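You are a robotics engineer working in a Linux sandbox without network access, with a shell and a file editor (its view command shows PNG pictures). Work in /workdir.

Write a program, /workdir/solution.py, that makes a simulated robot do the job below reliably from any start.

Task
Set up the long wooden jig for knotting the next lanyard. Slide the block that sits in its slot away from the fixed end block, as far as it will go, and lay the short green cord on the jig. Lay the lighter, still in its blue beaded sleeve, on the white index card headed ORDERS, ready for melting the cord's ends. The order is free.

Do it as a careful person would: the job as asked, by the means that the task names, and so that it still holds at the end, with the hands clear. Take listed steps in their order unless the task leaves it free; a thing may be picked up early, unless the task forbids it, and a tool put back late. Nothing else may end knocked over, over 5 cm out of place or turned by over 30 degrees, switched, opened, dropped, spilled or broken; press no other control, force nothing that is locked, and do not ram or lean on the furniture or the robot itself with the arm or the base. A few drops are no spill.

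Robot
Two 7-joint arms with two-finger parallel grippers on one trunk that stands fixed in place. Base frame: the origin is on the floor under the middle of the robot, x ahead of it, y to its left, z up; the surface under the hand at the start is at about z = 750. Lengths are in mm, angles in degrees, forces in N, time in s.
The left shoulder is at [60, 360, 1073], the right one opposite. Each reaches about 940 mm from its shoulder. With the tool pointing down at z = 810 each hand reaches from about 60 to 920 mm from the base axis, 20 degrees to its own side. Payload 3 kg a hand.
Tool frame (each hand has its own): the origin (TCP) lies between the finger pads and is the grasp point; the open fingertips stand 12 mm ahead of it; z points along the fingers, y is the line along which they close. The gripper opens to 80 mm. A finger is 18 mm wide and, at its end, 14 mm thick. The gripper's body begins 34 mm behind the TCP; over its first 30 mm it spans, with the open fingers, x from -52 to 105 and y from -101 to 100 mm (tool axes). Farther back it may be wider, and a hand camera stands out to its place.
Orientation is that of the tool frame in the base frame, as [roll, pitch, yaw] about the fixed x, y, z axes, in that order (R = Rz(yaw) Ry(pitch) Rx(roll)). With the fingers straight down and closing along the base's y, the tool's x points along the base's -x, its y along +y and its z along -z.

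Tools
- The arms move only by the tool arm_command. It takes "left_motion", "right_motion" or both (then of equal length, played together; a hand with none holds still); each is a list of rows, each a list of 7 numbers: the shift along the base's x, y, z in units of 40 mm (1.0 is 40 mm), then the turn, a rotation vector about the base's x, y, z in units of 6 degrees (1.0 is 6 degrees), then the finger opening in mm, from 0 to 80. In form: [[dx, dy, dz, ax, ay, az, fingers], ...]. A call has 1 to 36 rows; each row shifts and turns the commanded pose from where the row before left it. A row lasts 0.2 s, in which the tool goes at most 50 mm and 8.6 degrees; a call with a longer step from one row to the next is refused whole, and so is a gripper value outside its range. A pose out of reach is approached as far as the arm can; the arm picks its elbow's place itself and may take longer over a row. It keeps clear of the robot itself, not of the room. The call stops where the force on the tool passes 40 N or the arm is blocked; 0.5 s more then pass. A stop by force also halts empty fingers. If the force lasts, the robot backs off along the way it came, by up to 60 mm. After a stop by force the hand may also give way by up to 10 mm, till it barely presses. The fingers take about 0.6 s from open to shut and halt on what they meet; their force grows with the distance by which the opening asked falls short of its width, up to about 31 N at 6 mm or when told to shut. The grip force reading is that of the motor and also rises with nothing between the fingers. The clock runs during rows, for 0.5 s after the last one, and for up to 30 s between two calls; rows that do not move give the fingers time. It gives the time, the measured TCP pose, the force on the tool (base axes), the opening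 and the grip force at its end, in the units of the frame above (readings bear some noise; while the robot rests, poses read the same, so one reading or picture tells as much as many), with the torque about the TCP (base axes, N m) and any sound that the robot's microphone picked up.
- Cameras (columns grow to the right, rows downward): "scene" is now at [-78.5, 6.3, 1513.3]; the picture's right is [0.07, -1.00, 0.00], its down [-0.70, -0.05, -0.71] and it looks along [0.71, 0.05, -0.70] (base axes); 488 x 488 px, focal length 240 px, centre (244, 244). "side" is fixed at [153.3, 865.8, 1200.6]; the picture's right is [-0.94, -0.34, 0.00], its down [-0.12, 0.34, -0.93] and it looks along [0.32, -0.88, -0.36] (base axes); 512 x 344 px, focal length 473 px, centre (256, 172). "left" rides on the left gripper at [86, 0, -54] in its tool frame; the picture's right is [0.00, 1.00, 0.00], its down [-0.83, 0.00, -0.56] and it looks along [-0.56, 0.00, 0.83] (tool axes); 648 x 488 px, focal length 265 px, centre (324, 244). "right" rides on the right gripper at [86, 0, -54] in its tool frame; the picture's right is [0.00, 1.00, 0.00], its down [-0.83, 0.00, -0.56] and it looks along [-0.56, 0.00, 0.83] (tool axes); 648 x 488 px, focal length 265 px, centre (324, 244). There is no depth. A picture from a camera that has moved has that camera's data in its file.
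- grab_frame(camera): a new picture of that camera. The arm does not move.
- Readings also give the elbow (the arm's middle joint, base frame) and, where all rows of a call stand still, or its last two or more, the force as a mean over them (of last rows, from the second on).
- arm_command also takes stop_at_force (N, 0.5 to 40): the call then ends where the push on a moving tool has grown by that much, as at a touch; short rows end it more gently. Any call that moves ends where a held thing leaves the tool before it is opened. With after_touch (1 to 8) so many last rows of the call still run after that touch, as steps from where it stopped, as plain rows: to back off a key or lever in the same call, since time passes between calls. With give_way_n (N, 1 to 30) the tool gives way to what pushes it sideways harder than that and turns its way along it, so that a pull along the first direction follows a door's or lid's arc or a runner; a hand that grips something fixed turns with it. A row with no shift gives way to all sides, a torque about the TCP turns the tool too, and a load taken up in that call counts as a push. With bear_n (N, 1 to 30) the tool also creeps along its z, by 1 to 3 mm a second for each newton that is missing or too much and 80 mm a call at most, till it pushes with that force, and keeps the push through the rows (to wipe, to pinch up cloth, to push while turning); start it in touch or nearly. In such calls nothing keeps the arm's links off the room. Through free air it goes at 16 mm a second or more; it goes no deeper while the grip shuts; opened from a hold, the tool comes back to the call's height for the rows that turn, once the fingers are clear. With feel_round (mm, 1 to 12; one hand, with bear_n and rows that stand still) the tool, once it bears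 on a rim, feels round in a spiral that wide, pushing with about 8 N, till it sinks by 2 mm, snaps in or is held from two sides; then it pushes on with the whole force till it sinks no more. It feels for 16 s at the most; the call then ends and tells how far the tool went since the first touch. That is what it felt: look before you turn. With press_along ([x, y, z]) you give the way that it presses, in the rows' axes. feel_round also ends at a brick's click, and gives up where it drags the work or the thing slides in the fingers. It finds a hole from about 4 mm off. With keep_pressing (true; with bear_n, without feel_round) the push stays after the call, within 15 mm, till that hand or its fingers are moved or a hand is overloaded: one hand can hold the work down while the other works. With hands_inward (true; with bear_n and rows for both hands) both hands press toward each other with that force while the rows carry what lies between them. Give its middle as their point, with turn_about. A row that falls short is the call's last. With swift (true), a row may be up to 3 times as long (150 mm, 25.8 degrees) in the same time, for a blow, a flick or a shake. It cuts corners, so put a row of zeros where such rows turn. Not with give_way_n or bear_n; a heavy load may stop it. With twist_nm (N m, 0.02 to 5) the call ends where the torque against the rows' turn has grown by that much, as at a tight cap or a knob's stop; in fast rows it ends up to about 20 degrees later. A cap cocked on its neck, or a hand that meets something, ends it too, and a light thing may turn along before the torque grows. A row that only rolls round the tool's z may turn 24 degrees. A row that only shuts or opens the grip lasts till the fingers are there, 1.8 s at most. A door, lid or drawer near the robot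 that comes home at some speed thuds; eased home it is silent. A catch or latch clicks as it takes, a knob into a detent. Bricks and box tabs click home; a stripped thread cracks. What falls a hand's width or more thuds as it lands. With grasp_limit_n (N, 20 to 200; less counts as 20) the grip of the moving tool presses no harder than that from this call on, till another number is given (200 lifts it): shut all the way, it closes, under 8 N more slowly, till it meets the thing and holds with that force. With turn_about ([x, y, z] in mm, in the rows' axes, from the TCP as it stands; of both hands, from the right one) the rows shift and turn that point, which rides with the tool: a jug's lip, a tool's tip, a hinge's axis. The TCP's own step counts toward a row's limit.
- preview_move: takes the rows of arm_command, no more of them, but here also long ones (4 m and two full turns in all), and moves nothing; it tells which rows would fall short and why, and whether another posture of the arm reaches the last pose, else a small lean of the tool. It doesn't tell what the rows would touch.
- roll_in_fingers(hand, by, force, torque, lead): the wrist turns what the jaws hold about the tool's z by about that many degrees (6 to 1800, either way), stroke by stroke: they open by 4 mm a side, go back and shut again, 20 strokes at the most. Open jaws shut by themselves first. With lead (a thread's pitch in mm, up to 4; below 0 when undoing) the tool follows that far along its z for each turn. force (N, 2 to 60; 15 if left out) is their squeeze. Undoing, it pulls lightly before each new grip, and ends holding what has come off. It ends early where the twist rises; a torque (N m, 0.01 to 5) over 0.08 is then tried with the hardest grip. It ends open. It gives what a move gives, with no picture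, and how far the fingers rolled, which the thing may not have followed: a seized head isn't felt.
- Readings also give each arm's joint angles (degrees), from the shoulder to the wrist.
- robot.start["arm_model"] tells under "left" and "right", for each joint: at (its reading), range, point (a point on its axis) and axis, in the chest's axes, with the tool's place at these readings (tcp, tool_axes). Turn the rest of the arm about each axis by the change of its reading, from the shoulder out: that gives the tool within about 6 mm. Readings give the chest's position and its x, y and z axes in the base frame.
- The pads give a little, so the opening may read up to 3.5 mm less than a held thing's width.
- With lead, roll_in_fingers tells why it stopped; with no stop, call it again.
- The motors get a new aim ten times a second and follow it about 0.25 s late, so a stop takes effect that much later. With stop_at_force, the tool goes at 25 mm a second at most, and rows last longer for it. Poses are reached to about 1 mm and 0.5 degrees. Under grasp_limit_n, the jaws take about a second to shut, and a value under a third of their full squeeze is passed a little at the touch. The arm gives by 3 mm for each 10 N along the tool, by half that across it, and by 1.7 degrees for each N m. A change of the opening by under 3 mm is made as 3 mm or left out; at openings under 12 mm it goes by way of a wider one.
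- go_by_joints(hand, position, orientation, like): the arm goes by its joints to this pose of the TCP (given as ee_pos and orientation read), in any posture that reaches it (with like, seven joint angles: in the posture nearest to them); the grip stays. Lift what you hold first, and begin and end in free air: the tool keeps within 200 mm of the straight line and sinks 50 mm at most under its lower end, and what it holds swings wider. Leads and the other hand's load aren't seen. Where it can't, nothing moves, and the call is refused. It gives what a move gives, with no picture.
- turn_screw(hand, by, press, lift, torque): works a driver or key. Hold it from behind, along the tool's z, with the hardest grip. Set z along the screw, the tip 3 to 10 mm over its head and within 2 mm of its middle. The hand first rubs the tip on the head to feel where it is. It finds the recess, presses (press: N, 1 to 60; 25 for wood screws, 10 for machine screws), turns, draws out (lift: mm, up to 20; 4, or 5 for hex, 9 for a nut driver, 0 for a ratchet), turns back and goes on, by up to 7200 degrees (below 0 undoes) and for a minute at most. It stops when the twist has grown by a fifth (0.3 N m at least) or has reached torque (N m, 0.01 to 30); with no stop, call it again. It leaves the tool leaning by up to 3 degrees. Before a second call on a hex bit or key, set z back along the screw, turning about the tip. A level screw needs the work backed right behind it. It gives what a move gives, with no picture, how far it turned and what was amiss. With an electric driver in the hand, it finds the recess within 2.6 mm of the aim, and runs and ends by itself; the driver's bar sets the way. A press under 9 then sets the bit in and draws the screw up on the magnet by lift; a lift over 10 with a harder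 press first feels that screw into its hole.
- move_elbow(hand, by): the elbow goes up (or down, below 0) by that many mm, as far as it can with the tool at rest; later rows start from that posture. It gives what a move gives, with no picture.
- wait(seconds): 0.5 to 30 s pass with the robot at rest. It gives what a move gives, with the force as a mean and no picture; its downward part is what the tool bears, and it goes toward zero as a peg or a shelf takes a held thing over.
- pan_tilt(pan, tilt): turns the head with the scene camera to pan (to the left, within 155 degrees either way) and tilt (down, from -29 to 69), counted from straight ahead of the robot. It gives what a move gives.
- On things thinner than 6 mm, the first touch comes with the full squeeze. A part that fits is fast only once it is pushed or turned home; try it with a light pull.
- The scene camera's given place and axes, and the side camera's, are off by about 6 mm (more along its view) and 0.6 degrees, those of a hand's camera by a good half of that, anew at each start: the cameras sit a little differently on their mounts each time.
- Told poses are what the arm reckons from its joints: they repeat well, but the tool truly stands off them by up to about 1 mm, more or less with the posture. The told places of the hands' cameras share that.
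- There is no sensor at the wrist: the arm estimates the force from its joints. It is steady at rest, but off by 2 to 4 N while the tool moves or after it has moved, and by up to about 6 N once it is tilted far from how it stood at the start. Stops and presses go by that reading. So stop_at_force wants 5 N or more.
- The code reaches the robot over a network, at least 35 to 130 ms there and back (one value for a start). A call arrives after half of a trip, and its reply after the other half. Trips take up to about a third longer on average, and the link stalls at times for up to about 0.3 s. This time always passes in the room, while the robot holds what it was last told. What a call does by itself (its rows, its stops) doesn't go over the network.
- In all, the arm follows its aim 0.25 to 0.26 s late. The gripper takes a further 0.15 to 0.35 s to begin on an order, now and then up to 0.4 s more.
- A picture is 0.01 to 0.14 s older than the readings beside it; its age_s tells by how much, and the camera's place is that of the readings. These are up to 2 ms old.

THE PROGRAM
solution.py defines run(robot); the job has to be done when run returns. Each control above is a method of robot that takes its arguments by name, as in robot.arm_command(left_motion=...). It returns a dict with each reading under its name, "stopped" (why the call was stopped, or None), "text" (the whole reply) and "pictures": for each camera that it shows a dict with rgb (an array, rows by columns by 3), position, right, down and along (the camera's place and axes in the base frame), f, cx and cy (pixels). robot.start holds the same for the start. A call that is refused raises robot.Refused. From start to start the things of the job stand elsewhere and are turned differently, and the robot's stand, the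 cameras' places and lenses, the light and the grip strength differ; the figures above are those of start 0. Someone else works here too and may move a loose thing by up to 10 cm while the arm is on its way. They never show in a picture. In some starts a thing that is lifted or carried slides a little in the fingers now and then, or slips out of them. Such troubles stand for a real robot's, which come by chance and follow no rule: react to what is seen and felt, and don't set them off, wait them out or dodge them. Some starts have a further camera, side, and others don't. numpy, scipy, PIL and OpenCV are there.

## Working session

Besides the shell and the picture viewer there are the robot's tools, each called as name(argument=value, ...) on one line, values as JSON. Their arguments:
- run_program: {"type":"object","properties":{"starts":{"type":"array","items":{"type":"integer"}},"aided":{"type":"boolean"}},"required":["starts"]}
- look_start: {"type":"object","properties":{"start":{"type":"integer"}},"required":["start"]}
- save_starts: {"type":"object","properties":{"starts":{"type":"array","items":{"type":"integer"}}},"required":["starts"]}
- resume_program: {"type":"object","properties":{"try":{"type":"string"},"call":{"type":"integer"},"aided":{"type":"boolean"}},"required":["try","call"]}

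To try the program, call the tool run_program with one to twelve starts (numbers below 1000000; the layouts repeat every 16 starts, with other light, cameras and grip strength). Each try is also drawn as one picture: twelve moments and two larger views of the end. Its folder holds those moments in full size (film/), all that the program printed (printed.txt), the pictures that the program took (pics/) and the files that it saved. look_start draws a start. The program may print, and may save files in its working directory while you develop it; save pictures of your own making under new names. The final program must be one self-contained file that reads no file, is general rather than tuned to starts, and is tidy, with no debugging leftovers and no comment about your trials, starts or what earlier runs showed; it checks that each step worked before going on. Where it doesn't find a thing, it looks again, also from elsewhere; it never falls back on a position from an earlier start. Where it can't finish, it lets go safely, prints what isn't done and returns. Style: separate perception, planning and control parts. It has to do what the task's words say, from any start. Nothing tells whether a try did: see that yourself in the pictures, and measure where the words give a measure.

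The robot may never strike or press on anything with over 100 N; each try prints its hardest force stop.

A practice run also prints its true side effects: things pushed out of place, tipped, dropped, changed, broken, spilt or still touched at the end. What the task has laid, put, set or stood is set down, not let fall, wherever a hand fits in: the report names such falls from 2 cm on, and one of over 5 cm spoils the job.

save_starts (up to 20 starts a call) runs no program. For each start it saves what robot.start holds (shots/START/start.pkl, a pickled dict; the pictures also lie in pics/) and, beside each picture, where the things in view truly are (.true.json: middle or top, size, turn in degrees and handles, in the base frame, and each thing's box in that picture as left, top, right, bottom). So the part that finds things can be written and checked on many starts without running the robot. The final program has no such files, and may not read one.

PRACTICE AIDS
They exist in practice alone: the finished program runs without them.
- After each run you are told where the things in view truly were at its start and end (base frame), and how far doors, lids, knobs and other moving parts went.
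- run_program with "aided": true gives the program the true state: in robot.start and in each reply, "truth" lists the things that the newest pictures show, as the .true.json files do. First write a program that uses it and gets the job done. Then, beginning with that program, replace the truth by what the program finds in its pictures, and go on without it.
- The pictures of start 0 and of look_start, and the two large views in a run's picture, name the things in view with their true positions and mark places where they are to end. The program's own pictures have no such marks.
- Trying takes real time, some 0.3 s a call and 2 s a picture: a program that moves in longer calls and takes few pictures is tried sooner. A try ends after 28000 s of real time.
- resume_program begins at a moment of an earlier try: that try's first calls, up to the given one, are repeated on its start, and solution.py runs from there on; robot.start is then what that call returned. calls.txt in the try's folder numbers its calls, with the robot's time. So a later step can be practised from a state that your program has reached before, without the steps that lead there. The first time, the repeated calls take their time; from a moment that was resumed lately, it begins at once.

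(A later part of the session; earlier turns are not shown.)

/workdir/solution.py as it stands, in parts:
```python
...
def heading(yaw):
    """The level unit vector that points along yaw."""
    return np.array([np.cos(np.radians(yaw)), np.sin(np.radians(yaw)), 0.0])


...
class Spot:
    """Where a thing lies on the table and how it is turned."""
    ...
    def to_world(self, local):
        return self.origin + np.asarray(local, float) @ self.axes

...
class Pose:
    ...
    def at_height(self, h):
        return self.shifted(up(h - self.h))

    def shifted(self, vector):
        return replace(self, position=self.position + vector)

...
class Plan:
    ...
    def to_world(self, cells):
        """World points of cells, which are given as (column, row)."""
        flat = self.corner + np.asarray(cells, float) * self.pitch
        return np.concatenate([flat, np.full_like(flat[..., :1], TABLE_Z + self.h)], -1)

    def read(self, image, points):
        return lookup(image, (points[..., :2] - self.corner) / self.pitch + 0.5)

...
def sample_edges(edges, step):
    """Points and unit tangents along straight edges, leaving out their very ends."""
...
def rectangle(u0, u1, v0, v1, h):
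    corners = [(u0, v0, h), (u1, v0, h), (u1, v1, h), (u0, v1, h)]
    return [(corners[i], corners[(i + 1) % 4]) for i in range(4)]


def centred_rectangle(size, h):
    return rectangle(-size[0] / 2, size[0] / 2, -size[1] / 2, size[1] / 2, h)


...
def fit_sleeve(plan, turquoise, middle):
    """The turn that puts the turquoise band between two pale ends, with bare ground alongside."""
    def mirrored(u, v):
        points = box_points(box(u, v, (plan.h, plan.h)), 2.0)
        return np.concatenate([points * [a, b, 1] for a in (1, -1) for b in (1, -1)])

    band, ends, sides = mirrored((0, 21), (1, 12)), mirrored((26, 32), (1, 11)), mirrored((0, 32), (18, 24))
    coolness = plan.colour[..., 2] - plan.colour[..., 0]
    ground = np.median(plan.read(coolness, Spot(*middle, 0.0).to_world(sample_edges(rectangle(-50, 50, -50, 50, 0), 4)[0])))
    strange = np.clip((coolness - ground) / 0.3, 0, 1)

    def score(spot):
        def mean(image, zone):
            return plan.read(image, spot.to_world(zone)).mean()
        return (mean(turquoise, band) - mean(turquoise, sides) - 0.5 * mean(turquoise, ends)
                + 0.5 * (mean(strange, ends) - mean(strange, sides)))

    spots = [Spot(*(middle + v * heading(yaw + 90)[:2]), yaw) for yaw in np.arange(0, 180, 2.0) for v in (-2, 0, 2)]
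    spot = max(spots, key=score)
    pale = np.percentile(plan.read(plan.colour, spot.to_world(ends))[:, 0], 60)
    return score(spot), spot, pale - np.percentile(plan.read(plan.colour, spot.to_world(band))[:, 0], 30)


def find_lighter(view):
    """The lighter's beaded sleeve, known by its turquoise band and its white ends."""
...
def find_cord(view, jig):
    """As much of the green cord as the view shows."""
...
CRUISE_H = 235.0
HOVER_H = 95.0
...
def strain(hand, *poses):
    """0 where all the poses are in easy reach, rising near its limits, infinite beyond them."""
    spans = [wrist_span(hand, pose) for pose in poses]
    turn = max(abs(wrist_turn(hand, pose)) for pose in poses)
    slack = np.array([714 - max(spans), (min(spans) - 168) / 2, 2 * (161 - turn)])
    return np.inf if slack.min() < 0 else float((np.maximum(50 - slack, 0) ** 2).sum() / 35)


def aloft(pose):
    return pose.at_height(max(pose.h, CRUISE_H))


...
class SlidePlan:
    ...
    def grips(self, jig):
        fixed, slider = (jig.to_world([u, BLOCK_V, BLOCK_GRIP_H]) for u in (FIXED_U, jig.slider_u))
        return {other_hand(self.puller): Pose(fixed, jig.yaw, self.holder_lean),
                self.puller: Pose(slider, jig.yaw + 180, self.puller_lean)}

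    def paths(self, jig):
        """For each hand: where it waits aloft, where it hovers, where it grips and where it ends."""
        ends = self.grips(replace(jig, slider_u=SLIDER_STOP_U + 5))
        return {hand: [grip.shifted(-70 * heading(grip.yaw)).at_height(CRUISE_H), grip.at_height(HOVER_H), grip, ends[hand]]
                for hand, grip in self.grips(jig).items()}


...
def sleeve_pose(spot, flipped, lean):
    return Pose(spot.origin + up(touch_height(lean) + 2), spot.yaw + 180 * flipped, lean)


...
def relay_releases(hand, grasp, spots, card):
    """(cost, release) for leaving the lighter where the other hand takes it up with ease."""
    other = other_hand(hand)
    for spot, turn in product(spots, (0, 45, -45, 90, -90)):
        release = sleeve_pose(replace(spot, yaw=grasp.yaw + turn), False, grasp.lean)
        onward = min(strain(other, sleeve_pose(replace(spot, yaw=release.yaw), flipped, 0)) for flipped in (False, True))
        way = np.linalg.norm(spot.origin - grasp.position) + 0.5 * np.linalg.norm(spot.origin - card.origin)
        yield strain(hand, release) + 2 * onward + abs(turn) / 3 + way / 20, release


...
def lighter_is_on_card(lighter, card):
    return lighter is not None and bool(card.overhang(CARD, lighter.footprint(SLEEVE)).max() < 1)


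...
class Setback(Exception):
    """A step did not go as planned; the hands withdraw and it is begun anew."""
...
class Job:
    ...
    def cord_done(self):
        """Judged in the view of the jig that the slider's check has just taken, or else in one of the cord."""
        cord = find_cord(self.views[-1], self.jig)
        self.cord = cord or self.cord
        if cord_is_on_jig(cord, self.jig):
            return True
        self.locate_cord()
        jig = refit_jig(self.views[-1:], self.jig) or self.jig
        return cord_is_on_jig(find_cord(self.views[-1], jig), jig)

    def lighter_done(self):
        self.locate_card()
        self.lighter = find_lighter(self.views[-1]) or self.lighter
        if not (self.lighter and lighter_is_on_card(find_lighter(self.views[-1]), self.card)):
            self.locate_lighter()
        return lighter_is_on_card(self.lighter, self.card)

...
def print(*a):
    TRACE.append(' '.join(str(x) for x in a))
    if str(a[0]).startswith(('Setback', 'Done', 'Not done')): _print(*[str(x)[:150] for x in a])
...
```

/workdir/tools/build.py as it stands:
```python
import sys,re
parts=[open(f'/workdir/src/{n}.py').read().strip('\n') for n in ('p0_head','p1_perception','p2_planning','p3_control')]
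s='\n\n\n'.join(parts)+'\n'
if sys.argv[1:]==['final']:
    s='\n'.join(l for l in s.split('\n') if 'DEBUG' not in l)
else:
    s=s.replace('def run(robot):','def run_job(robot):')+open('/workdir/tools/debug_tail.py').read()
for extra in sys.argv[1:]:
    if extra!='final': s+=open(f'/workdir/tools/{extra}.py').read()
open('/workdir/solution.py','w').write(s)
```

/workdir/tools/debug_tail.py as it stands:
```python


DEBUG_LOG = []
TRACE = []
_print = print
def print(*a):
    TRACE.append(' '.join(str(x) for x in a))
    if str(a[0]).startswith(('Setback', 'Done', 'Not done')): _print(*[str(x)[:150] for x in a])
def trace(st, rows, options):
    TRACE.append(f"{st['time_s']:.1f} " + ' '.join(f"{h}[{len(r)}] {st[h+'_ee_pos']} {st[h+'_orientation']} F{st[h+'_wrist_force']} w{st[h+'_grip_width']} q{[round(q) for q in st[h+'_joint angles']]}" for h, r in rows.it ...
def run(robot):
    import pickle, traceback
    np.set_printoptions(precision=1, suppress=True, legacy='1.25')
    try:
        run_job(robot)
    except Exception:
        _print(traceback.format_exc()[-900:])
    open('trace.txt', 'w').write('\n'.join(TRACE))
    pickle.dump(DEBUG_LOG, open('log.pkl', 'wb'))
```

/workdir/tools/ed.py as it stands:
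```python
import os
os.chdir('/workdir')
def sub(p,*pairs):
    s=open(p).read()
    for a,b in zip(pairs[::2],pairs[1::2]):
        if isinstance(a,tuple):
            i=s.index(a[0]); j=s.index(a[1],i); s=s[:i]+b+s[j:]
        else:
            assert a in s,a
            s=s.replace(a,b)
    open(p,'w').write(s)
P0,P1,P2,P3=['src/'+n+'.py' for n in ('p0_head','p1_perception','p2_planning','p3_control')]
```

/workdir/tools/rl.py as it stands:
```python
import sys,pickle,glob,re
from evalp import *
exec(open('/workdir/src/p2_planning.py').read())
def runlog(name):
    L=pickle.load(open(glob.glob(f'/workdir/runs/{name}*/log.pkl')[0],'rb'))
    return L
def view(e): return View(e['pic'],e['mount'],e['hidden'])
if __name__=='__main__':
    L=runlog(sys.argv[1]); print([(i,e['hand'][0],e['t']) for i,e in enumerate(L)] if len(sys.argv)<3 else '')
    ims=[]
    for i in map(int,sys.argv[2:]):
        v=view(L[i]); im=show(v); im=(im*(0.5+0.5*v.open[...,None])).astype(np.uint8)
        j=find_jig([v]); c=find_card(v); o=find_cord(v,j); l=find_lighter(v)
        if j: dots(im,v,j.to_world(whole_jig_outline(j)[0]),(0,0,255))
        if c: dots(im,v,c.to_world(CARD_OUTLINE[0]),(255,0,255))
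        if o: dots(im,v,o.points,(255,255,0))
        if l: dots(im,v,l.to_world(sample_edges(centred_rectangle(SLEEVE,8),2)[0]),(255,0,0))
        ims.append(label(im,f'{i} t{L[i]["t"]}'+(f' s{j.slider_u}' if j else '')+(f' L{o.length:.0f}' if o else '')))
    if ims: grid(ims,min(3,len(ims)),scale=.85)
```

run_program(starts=[201,202,205,208], aided=true)

```text
start 201: the program ran to its end; ended at 272 s after 128 calls; force stops 0; side effects: none; picture: runs/016_start201/film.png
truly, at the start (base frame, mm): lighter middle [829.0, -47.0, 758.0], turned 130.0 degrees; index card middle [627.0, 362.0, 751.0], turned 6.0 degrees; sliding block middle [505.0, 6.0, 780.0], slid to 0.0 (shut 0.0, open 102.0); paracord offcut middle [632.0, 49.0, 752.0]; bracelet jig middle [500.0, 20.0, 780.0], turned -101.0 degrees; paracord middle [753.0, -115.0, 753.0]; shaker lid middle [806.0, 398.0, 831.0], turned -70.0 degrees; shaker lid middle [777.0, 435.0, 831.0], turned -52.0 degrees; salt dial middle [807.0, 398.0, 830.0], turned to 0.0 degrees (shut 0.0, open 90.0); pepper dial middle [776.0, 436.0, 830.0], turned to 90.0 degrees (shut 0.0, open 90.0); paracord middle [730.0, 353.0, 753.0]; salt shaker middle [806.0, 398.0, 791.0], turned -70.0 degrees; pepper shaker middle [777.0, 435.0, 791.0], turned -52.0 degrees; left sunglasses arm middle [846.0, 226.0, 773.0], turned to -0.0 degrees (shut 0.0, open 82.0); candle lid middle [900.0, -200.0, 791.0], turned -90.0 degrees; beaded sleeve middle [825.0, -51.0, 758.0], turned 130.0 degrees
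truly, at the end (base frame, mm): lighter middle [634.0, 363.0, 761.0], turned -85.0 degrees; index card middle [627.0, 362.0, 751.0], turned 6.0 degrees; sliding block middle [484.0, -98.0, 780.0], slid to 101.3 (shut 0.0, open 102.0); paracord offcut middle [483.0, 6.0, 768.0]; bracelet jig middle [498.0, 15.0, 780.0], turned -101.0 degrees; beaded sleeve middle [628.0, 363.0, 761.0], turned -85.0 degrees; spark wheel middle [670.0, 364.0, 761.0], turned to -0.0 degrees (shut 0.0, open 360.0); black plunger middle [724.0, -472.0, 756.0], slid to -0.0 (shut 0.0, open 4.0); shaker lid middle [777.0, 435.0, 831.0], turned -52.0 degrees; pepper dial middle [776.0, 436.0, 830.0], turned to 90.0 degrees (shut 0.0, open 90.0); paracord middle [730.0, 353.0, 753.0]; cord lock middle [735.0, -469.0, 756.0], turned -75.0 degrees; pepper shaker middle [777.0, 435.0, 791.0], turned -52.0 degrees; shaker lid middle [806.0, 398.0, 831.0], turned -70.0 degrees; salt dial middle [807.0, 398.0, 830.0], turned to 0.0 degrees (shut 0.0, open 90.0); salt shaker middle [806.0, 398.0, 791.0], turned -70.0 degrees
truly, parts that move: sliding block slides from 0 (shut) to 102 (open) mm: 0 at the start, 0 to 101.3 on the way, 101.3 at the end; salt dial turns from 0 (shut) to 90 (open) degrees: 0 at the start, 0 to 0 on the way, 0 at the end; pepper dial turns from 0 (shut) to 90 (open) degrees: 90 at the start, 90 to 90 on the way, 90 at the end; left sunglasses arm turns from 0 (shut) to 82 (open) degrees: -0 at the start, -0 to -0 on the way, -0 at the end; right sunglasses arm turns from 0 (shut) to 90 (open) degrees: 0 at the start, 0 to 0 on the way, 0 at the end; black plunger slides from 0 (shut) to 4 (open) mm: -0 at the start, -0 to -0 on the way, -0 at the end; spark wheel turns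 from 0 (shut) to 360 (open) degrees: 0 at the start, 0 to 0 on the way, -0 at the end; gas lever slides from 0 (shut) to 3 (open) mm: -0 at the start, -0 to -0 on the way, -0 at the end
DROPS {'cord': 0.8892817663526897, 'lighter': 0.30475259620118333, 'stage': 1}
dropped cord at [511.  21. 880.] t 75.9
Setback: injected drop
dropped lighter at [653.  90. 796.] t 213.3
Setback: injected drop
Done.

start 202: the program ran to its end; ended at 330 s after 150 calls; force stops 0; side effects: none; picture: runs/016_start202/film.png
truly, at the start (base frame, mm): index card middle [631.0, 421.0, 751.0], turned 42.0 degrees; sliding block middle [463.0, -73.0, 780.0], slid to 0.0 (shut 0.0, open 102.0); paracord offcut middle [632.0, 49.0, 752.0]; bracelet jig middle [460.0, -59.0, 780.0], turned -110.0 degrees; paracord middle [753.0, -115.0, 753.0]; paracord middle [730.0, 353.0, 753.0]; shaker lid middle [777.0, 435.0, 831.0], turned -52.0 degrees; pepper dial middle [776.0, 436.0, 830.0], turned to 90.0 degrees (shut 0.0, open 90.0); shaker lid middle [806.0, 398.0, 831.0], turned -70.0 degrees; salt dial middle [807.0, 398.0, 830.0], turned to 0.0 degrees (shut 0.0, open 90.0); beaded sleeve middle [825.0, -51.0, 758.0], turned 130.0 degrees; pepper shaker middle [777.0, 435.0, 791.0], turned -52.0 degrees; salt shaker middle [806.0, 398.0, 791.0], turned -70.0 degrees; candle lid middle [900.0, -200.0, 791.0], turned -90.0 degrees; left sunglasses arm middle [846.0, 226.0, 773.0], turned to -0.0 degrees (shut 0.0, open 82.0); black plunger middle [724.0, -472.0, 756.0], slid to -0.0 (shut 0.0, open 4.0)
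truly, at the end (base frame, mm): lighter middle [633.0, 422.0, 761.0], turned -48.0 degrees; index card middle [631.0, 421.0, 751.0], turned 42.0 degrees; sliding block middle [427.0, -174.0, 780.0], slid to 101.5 (shut 0.0, open 102.0); paracord offcut middle [443.0, -69.0, 768.0]; bracelet jig middle [459.0, -65.0, 780.0], turned -110.0 degrees; beaded sleeve middle [628.0, 419.0, 761.0], turned -48.0 degrees; black plunger middle [724.0, -472.0, 756.0], slid to -0.0 (shut 0.0, open 4.0); shaker lid middle [777.0, 435.0, 831.0], turned -52.0 degrees; pepper dial middle [776.0, 436.0, 830.0], turned to 90.0 degrees (shut 0.0, open 90.0); paracord middle [730.0, 353.0, 753.0]; cord lock middle [735.0, -469.0, 756.0], turned -75.0 degrees; pepper shaker middle [777.0, 435.0, 791.0], turned -52.0 degrees; shaker lid middle [806.0, 398.0, 831.0], turned -70.0 degrees; salt dial middle [807.0, 398.0, 830.0], turned to 0.0 degrees (shut 0.0, open 90.0); salt shaker middle [806.0, 398.0, 791.0], turned -70.0 degrees
truly, parts that move: sliding block slides from 0 (shut) to 102 (open) mm: 0 at the start, 0 to 101.5 on the way, 101.5 at the end; pepper dial turns from 0 (shut) to 90 (open) degrees: 90 at the start, 90 to 90 on the way, 90 at the end; salt dial turns from 0 (shut) to 90 (open) degrees: 0 at the start, 0 to 0 on the way, 0 at the end; left sunglasses arm turns from 0 (shut) to 82 (open) degrees: -0 at the start, -0 to -0 on the way, -0 at the end; black plunger slides from 0 (shut) to 4 (open) mm: -0 at the start, -0 to -0 on the way, -0 at the end; right sunglasses arm turns from 0 (shut) to 90 (open) degrees: 0 at the start, 0 to 0 on the way, 0 at the end; gas lever slides from 0 (shut) to 3 (open) mm: -0 at the start, -0 to -0 on the way, -0 at the end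; spark wheel turns from 0 (shut) to 360 (open) degrees: 0 at the start, 0 to 0 on the way, 0 at the end
DROPS {'cord': 0.2809720075455071, 'lighter': 0.4913906182707187, 'stage': 1}
dropped cord at [627.  28. 851.] t 74.1
Setback: injected drop
dropped lighter at [647. 177. 796.] t 252.6
Setback: injected drop
Done.

start 205: the program ran to its end; ended at 274 s after 133 calls; force stops 0; side effects: none; picture: runs/016_start205/film.png
truly, at the start (base frame, mm): lighter middle [779.0, -97.0, 758.0], turned 130.0 degrees; index card middle [573.0, 240.0, 751.0], turned 136.0 degrees; sliding block middle [381.0, -74.0, 780.0], slid to 0.0 (shut 0.0, open 102.0); paracord offcut middle [582.0, -1.0, 752.0]; bracelet jig middle [394.0, -81.0, 780.0], turned 120.0 degrees; paracord middle [703.0, -165.0, 753.0]; shaker lid middle [727.0, 385.0, 831.0], turned -52.0 degrees; pepper dial middle [726.0, 386.0, 830.0], turned to 90.0 degrees (shut 0.0, open 90.0); paracord middle [680.0, 303.0, 753.0]; shaker lid middle [756.0, 348.0, 831.0], turned -70.0 degrees; salt dial middle [757.0, 348.0, 830.0], turned to 0.0 degrees (shut 0.0, open 90.0); beaded sleeve middle [775.0, -101.0, 758.0], turned 130.0 degrees; pepper shaker middle [727.0, 385.0, 791.0], turned -52.0 degrees; salt shaker middle [756.0, 348.0, 791.0], turned -70.0 degrees; candle lid middle [850.0, -250.0, 791.0], turned -90.0 degrees; candle tin middle [850.0, -250.0, 771.0], turned -90.0 degrees
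truly, at the end (base frame, mm): lighter middle [576.0, 234.0, 761.0], turned 45.0 degrees; index card middle [573.0, 240.0, 751.0], turned 136.0 degrees; sliding block middle [328.0, 17.0, 780.0], slid to 101.5 (shut 0.0, open 102.0); paracord offcut middle [398.0, -65.0, 768.0]; bracelet jig middle [392.0, -78.0, 780.0], turned 120.0 degrees; beaded sleeve middle [573.0, 238.0, 761.0], turned 45.0 degrees; shaker lid middle [727.0, 385.0, 831.0], turned -52.0 degrees; black plunger middle [674.0, -522.0, 756.0], slid to -0.0 (shut 0.0, open 4.0); spark wheel middle [604.0, 210.0, 761.0], turned to -0.0 degrees (shut 0.0, open 360.0); cord lock middle [685.0, -519.0, 756.0], turned -75.0 degrees; paracord middle [680.0, 303.0, 753.0]; pepper shaker middle [727.0, 385.0, 791.0], turned -52.0 degrees; shaker lid middle [756.0, 348.0, 831.0], turned -70.0 degrees; salt dial middle [757.0, 348.0, 830.0], turned to 0.0 degrees (shut 0.0, open 90.0); salt shaker middle [756.0, 348.0, 791.0], turned -70.0 degrees; paracord offcut middle [616.0, 676.0, 752.0]
truly, parts that move: sliding block slides from 0 (shut) to 102 (open) mm: 0 at the start, 0 to 101.5 on the way, 101.5 at the end; pepper dial turns from 0 (shut) to 90 (open) degrees: 90 at the start, 90 to 90 on the way, 90 at the end; salt dial turns from 0 (shut) to 90 (open) degrees: 0 at the start, 0 to 0 on the way, 0 at the end; left sunglasses arm turns from 0 (shut) to 82 (open) degrees: -0 at the start, -0 to -0 on the way, -0 at the end; right sunglasses arm turns from 0 (shut) to 90 (open) degrees: 0 at the start, 0 to 0 on the way, 0 at the end; black plunger slides from 0 (shut) to 4 (open) mm: -0 at the start, -0 to -0 on the way, -0 at the end; gas lever slides from 0 (shut) to 3 (open) mm: -0 at the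 start, -0 to -0 on the way, -0 at the end; spark wheel turns from 0 (shut) to 360 (open) degrees: 0 at the start, 0 to 0 on the way, -0 at the end
DROPS {'cord': 0.3485968319878934, 'lighter': 0.42268339724873405, 'stage': 1}
dropped cord at [574.  -2. 860.] t 74.8
Setback: injected drop
dropped lighter at [602.  36. 796.] t 211.7
Setback: injected drop
Done.

start 208: the program ran to its end; ended at 280 s after 119 calls; force stops 0; side effects: none; picture: runs/016_start208/film.png
truly, at the start (base frame, mm): lighter middle [829.0, -47.0, 758.0], turned 130.0 degrees; index card middle [641.0, 308.0, 751.0], turned 121.0 degrees; sliding block middle [463.0, -86.0, 780.0], slid to 0.0 (shut 0.0, open 102.0); paracord offcut middle [632.0, 49.0, 752.0]; bracelet jig middle [466.0, -72.0, 780.0], turned -136.0 degrees; paracord middle [753.0, -115.0, 753.0]; paracord middle [730.0, 353.0, 753.0]; shaker lid middle [806.0, 398.0, 831.0], turned -70.0 degrees; salt dial middle [807.0, 398.0, 830.0], turned to 0.0 degrees (shut 0.0, open 90.0); shaker lid middle [777.0, 435.0, 831.0], turned -52.0 degrees; pepper dial middle [776.0, 436.0, 830.0], turned to 90.0 degrees (shut 0.0, open 90.0); left sunglasses arm middle [846.0, 226.0, 773.0], turned to -0.0 degrees (shut 0.0, open 82.0); black plunger middle [724.0, -472.0, 756.0], slid to -0.0 (shut 0.0, open 4.0); cord lock middle [735.0, -469.0, 756.0], turned -75.0 degrees; salt shaker middle [806.0, 398.0, 791.0], turned -70.0 degrees; pepper shaker middle [777.0, 435.0, 791.0], turned -52.0 degrees
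truly, at the end (base frame, mm): lighter middle [641.0, 315.0, 761.0], turned -149.0 degrees; index card middle [641.0, 308.0, 751.0], turned 121.0 degrees; sliding block middle [386.0, -163.0, 780.0], slid to 101.6 (shut 0.0, open 102.0); paracord offcut middle [447.0, -73.0, 768.0]; bracelet jig middle [461.0, -78.0, 780.0], turned -136.0 degrees; spark wheel middle [620.0, 345.0, 761.0], turned to 0.0 degrees (shut 0.0, open 360.0); beaded sleeve middle [643.0, 310.0, 761.0], turned -149.0 degrees; black plunger middle [724.0, -472.0, 756.0], slid to -0.0 (shut 0.0, open 4.0); shaker lid middle [777.0, 435.0, 831.0], turned -52.0 degrees; pepper dial middle [776.0, 436.0, 830.0], turned to 90.0 degrees (shut 0.0, open 90.0); cord lock middle [735.0, -469.0, 756.0], turned -75.0 degrees; paracord middle [730.0, 353.0, 753.0]; pepper shaker middle [777.0, 435.0, 791.0], turned -52.0 degrees; shaker lid middle [806.0, 398.0, 831.0], turned -70.0 degrees; salt dial middle [807.0, 398.0, 830.0], turned to 0.0 degrees (shut 0.0, open 90.0); salt shaker middle [806.0, 398.0, 791.0], turned -70.0 degrees
truly, parts that move: sliding block slides from 0 (shut) to 102 (open) mm: 0 at the start, 0 to 101.6 on the way, 101.6 at the end; salt dial turns from 0 (shut) to 90 (open) degrees: 0 at the start, 0 to 0 on the way, 0 at the end; pepper dial turns from 0 (shut) to 90 (open) degrees: 90 at the start, 90 to 90 on the way, 90 at the end; left sunglasses arm turns from 0 (shut) to 82 (open) degrees: -0 at the start, -0 to -0 on the way, -0 at the end; black plunger slides from 0 (shut) to 4 (open) mm: -0 at the start, -0 to -0 on the way, -0 at the end; right sunglasses arm turns from 0 (shut) to 90 (open) degrees: 0 at the start, 0 to 0 on the way, 0 at the end; spark wheel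 turns from 0 (shut) to 360 (open) degrees: 0 at the start, 0 to 0 on the way, 0 at the end; gas lever slides from 0 (shut) to 3 (open) mm: -0 at the start, -0 to -0 on the way, -0 at the end
DROPS {'cord': 0.9359033437457129, 'lighter': 0.9360748889542085, 'stage': 0}
dropped cord at [470. -38. 880.] t 84.3
Setback: injected drop
dropped lighter at [659. 121. 798.] t 201.8
Setback: injected drop
Done.
```

```bash
cd /workdir && for s in 201 202 205 208; do echo == $s; grep -A1 -E "GAUGED|CORD PLAN" runs/016_start$s/trace.txt | grep -vE "^--|^[0-9]+\.[0-9] " | cut -c1-260; done; cd tools; python3 rl.py 016_start201 7 8 9 10 11 12
```

```text
== 201
CORD PLAN left Pose(position=array([624.8,  48.3, 763. ]), yaw=-84.59428803384397, lean=0) 0 True Pose(position=array([490.7,   8. , 781. ]), yaw=256.5728839871557, lean=0)
GAUGED 248.96916860343427 [32.  32.  29.2 23.  20.  18.4 18.2 19.  22.2 28.2 34.8 44.  51.6]
CORD PLAN left Pose(position=array([507.8,  23.5, 779. ]), yaw=-97.12456361871394, lean=0) 0 True Pose(position=array([489.3,   7.6, 781. ]), yaw=256.5268887854338, lean=0)
== 202
CORD PLAN left Pose(position=array([626. ,  27.2, 763. ]), yaw=-81.52404362012867, lean=0) 20 True Pose(position=array([443.7, -89. , 781. ]), yaw=247.74909302588648, lean=0)
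GAUGED 251.2561215243125 [2. 2. 2. 2. 2. 2. 2. 2. 2. 2. 2.]
CORD PLAN left Pose(position=array([614.4,  37.7, 763. ]), yaw=-68.56834550995328, lean=0) 0 True Pose(position=array([448.4, -70.8, 781. ]), yaw=247.64116021737908, lean=0)
== 205
CORD PLAN right Pose(position=array([574.3,  -2.1, 763. ]), yaw=94.99438956527699, lean=0) 0 True Pose(position=array([391.8, -67. , 781. ]), yaw=117.2334012870618, lean=0)
GAUGED 251.99769012172342 [2.2 3.  3.  3.  2.6 2.  2.  2.  2.  2.  2. ]
CORD PLAN left Pose(position=array([571. ,  -1.1, 763. ]), yaw=-83.98056158637415, lean=0) 0 True Pose(position=array([391.3, -65.7, 781. ]), yaw=297.5788863793194, lean=0)
== 208
CORD PLAN left Pose(position=array([620.8,  70.9, 763.9]), yaw=-87.62178570324322, lean=-8) -20 True Pose(position=array([465.8, -65.4, 781.9]), yaw=221.93571712750796, lean=-8)
GAUGED 252.21992522214595 [17.  18.8 18.  18.  18.6 19.  19.  19.  19.  19.  19.6 19. ]
CORD PLAN left Pose(position=array([470.1, -26.8, 780. ]), yaw=-132.2963510986609, lean=0) 0 True Pose(position=array([450.2, -80.8, 781. ]), yaw=222.15077203655076, lean=0)
```

View /workdir/pics/m.png

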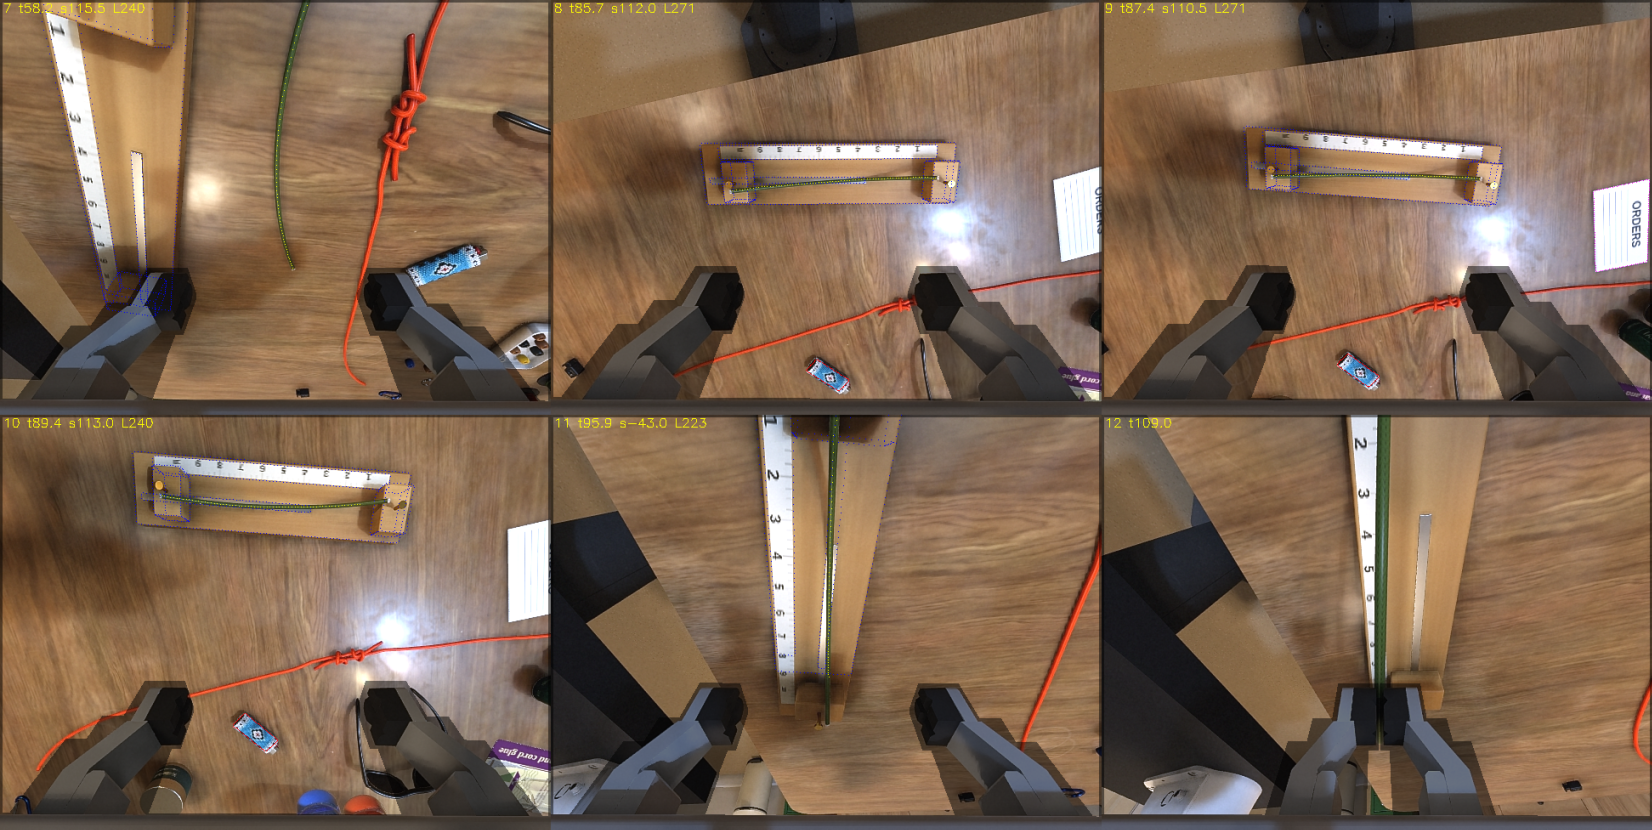

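```bash
cd /workdir && python3 tools/build.py final && awk 'length>120{print FILENAME":"FNR": "length}' solution.py; python3 - <<'EOF'
import ast,re,collections
s=open('/workdir/solution.py').read()
t=ast.parse(s)
words=collections.Counter(re.findall(r'\w+',s))
names=set()
for n in ast.walk(t):
    if isinstance(n,(ast.FunctionDef,ast.ClassDef)): names.add(n.name)
    if isinstance(n,ast.Name) and isinstance(n.ctx,ast.Store): names.add(n.id)
    if isinstance(n,ast.alias): names.add(n.asname or n.name)
    if isinstance(n,ast.Attribute) and isinstance(n.ctx,ast.Store): names.add(n.attr)
print('once:',[n for n in names if words[n]<2])
for f in ast.walk(t):
    if isinstance(f,ast.FunctionDef):
        st={n.id for n in ast.walk(f) if isinstance(n,ast.Name) and isinstance(n.ctx,ast.Store)}|{a.arg for a in f.args.args}
        ld={n.id for n in ast.walk(f) if isinstance(n,ast.Name) and isinstance(n.ctx,ast.Load)}
        u=st-ld-{'_','self'}
        if u: print(f.name,u)
print(len(s.split('\n')), re.findall(r'\n{4,}',s))
EOF
grep -n -i -E "debug|trace|trial|start [0-9]|print" solution.py; sed -n 228,245p solution.py
```

```text
solution.py:630: 124
solution.py:978: 124
solution.py:1123: 121
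once: ['run']
1685 []
122:    def footprint(self, size):
408:        def misfit(trial):
409:            across = [w * ((view.project(moved(points, trial)) - q) * n).sum(1)
411:            return np.concatenate([*across, trial[3:] * [8.0, 5.0, 3.0]])
445:            trial = Spot(spot.x + step[0], spot.y + step[1], spot.yaw + step[2])
446:            across = [w * ((view.project(trial.to_world(p)) - q) * n).sum(1) for view, p, q, n, w in found]
514:        trial = replace(jig, slider_u=float(u))
515:        return edge_gain(views, trial, whole_jig_outline(trial), trial.boxes())
528:        trials = [Jig(*line.to_world([u, -np.mean(RULER[2:]), 0])[:2], yaw) for u in np.arange(-130, 131, 2.0)]
529:        yield max(trials, key=lambda jig: edge_gain(views, jig, ends, jig.boxes()[:2], 2.0))
1063:            bed = middle.footprint((CORD_LENGTH, 40))
1100:        loads = (pose.spot.footprint(LIGHTER) + up(lift - 4) for pose in poses)
1109:    corners = [lighter.footprint(SLEEVE), card.footprint(CARD)] + ([jig.origin[None]] if jig else [])
1112:        bed = Spot(x, y, 0.0).footprint((100, 100))
1168:    return lighter is not None and bool(card.overhang(CARD, lighter.footprint(SLEEVE)).max() < 1)
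1419:                               lambda view, jig: shows_well(view, jig.footprint(BOARD) + up(BOARD[2])))
1440:                                lambda view, card: shows_well(view, card.footprint(CARD)))
1444:                                   lambda view, lighter: shows_well(view, lighter.footprint(SLEEVE)))
1447:        on_jig = [(self.jig.footprint(BOARD), 28)] if self.jig else []
1615:        known = (lighter.footprint(LIGHTER), 12), (self.card.footprint(CARD), 10)
1643:        load = here.spot.footprint(LIGHTER) + up(here.h - carry.release.h)
1671:                    print(f"Setback: {setback}")
1684:    print("Not done: " + "; ".join(undone) if undone else "Done.")
        return Pose(self.position + part * (other.position - self.position),
                    self.yaw + part * (other.yaw - self.yaw), self.lean + part * (other.lean - self.lean))


# ======================================================================================
# Perception
# ======================================================================================

UNKNOWN_HEIGHT = 220.0
WOOD_CHROMA = np.array([0.27, 0.0, -0.34])  # log colour of the table top in neutral light
FINGER_EDGES = np.array([  # edges of one finger that its own camera sees; y counts from the pad
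    [[9, 0.7, 10.2], [9, 14.0, 10.3]], [[9, 9.5, 10.2], [9, 9.6, -4.6]],
    [[9, 14.6, 10.2], [9, 14.8, -4.6]], [[-9, 0.5, -4.6], [-9, 8.0, -4.6]],
    [[9, 15.9, -4.9], [9, 27.1, -21.4]], [[-9, 8.0, -4.8], [-9, 15.8, -19.9]],
    [[-9, 0.5, 3.0], [-9, 0.5, -4.0]], [[9, 8.1, -5.0], [9, 19.1, -21.6]]])


def lookup(image, pixels):
```

```bash
cd /workdir && sed -n '630p;978p;1123p' solution.py; cd tools && cat > e1.py <<'EOF'
from ed import *
import re
s=open(P1).read(); s=re.sub(r'\btrials\b','guesses',s); s=re.sub(r'\btrial\b','guess',s); open(P1,'w').write(s)
sub(P1,
'''    ground = np.median(plan.read(coolness, Spot(*middle, 0.0).to_world(sample_edges(rectangle(-50, 50, -50, 50, 0), 4)[0])))
''','''    surround = Spot(*middle, 0.0).to_world(sample_edges(centred_rectangle((100, 100), 0), 4)[0])
    ground = np.median(plan.read(coolness, surround))
''')
sub(P2,
'''        return {hand: [grip.shifted(-70 * heading(grip.yaw)).at_height(CRUISE_H), grip.at_height(HOVER_H), grip, ends[hand]]
                for hand, grip in self.grips(jig).items()}''',
'''        return {hand: [aloft(grip.shifted(-70 * heading(grip.yaw))), grip.at_height(HOVER_H), grip, ends[hand]]
                for hand, grip in self.grips(jig).items()}''',
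'''        onward = min(strain(other, sleeve_pose(replace(spot, yaw=release.yaw), flipped, 0)) for flipped in (False, True))''',
'''        onward = min(strain(other, sleeve_pose(release.spot, flipped, 0)) for flipped in (False, True))''')
sub(P3,
'''        cord = find_cord(self.views[-1], self.jig)
        self.cord = cord or self.cord
''','''        if not (self.jig and self.views):
            raise Setback("the jig was not found")
        cord = find_cord(self.views[-1], self.jig)
        self.cord = cord or self.cord
''',
'''        self.lighter = find_lighter(self.views[-1]) or self.lighter
        if not (self.lighter and lighter_is_on_card(find_lighter(self.views[-1]), self.card)):
''','''        lighter = find_lighter(self.views[-1])
        self.lighter = lighter or self.lighter
        if not lighter_is_on_card(lighter, self.card):
''')
EOF
python3 e1.py; rm e1.py; cd .. && python3 tools/build.py final && awk 'length>120{print FILENAME":"FNR": "length}' solution.py; python3 -c "import solution"; rm -rf __pycache__; md5sum solution.py
```

```text
    ground = np.median(plan.read(coolness, Spot(*middle, 0.0).to_world(sample_edges(rectangle(-50, 50, -50, 50, 0), 4)[0])))
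        return {hand: [grip.shifted(-70 * heading(grip.yaw)).at_height(CRUISE_H), grip.at_height(HOVER_H), grip, ends[hand]]
        onward = min(strain(other, sleeve_pose(replace(spot, yaw=release.yaw), flipped, 0)) for flipped in (False, True))
61846fc39f9f1377eb16f1adaeebf0e8  solution.py
```

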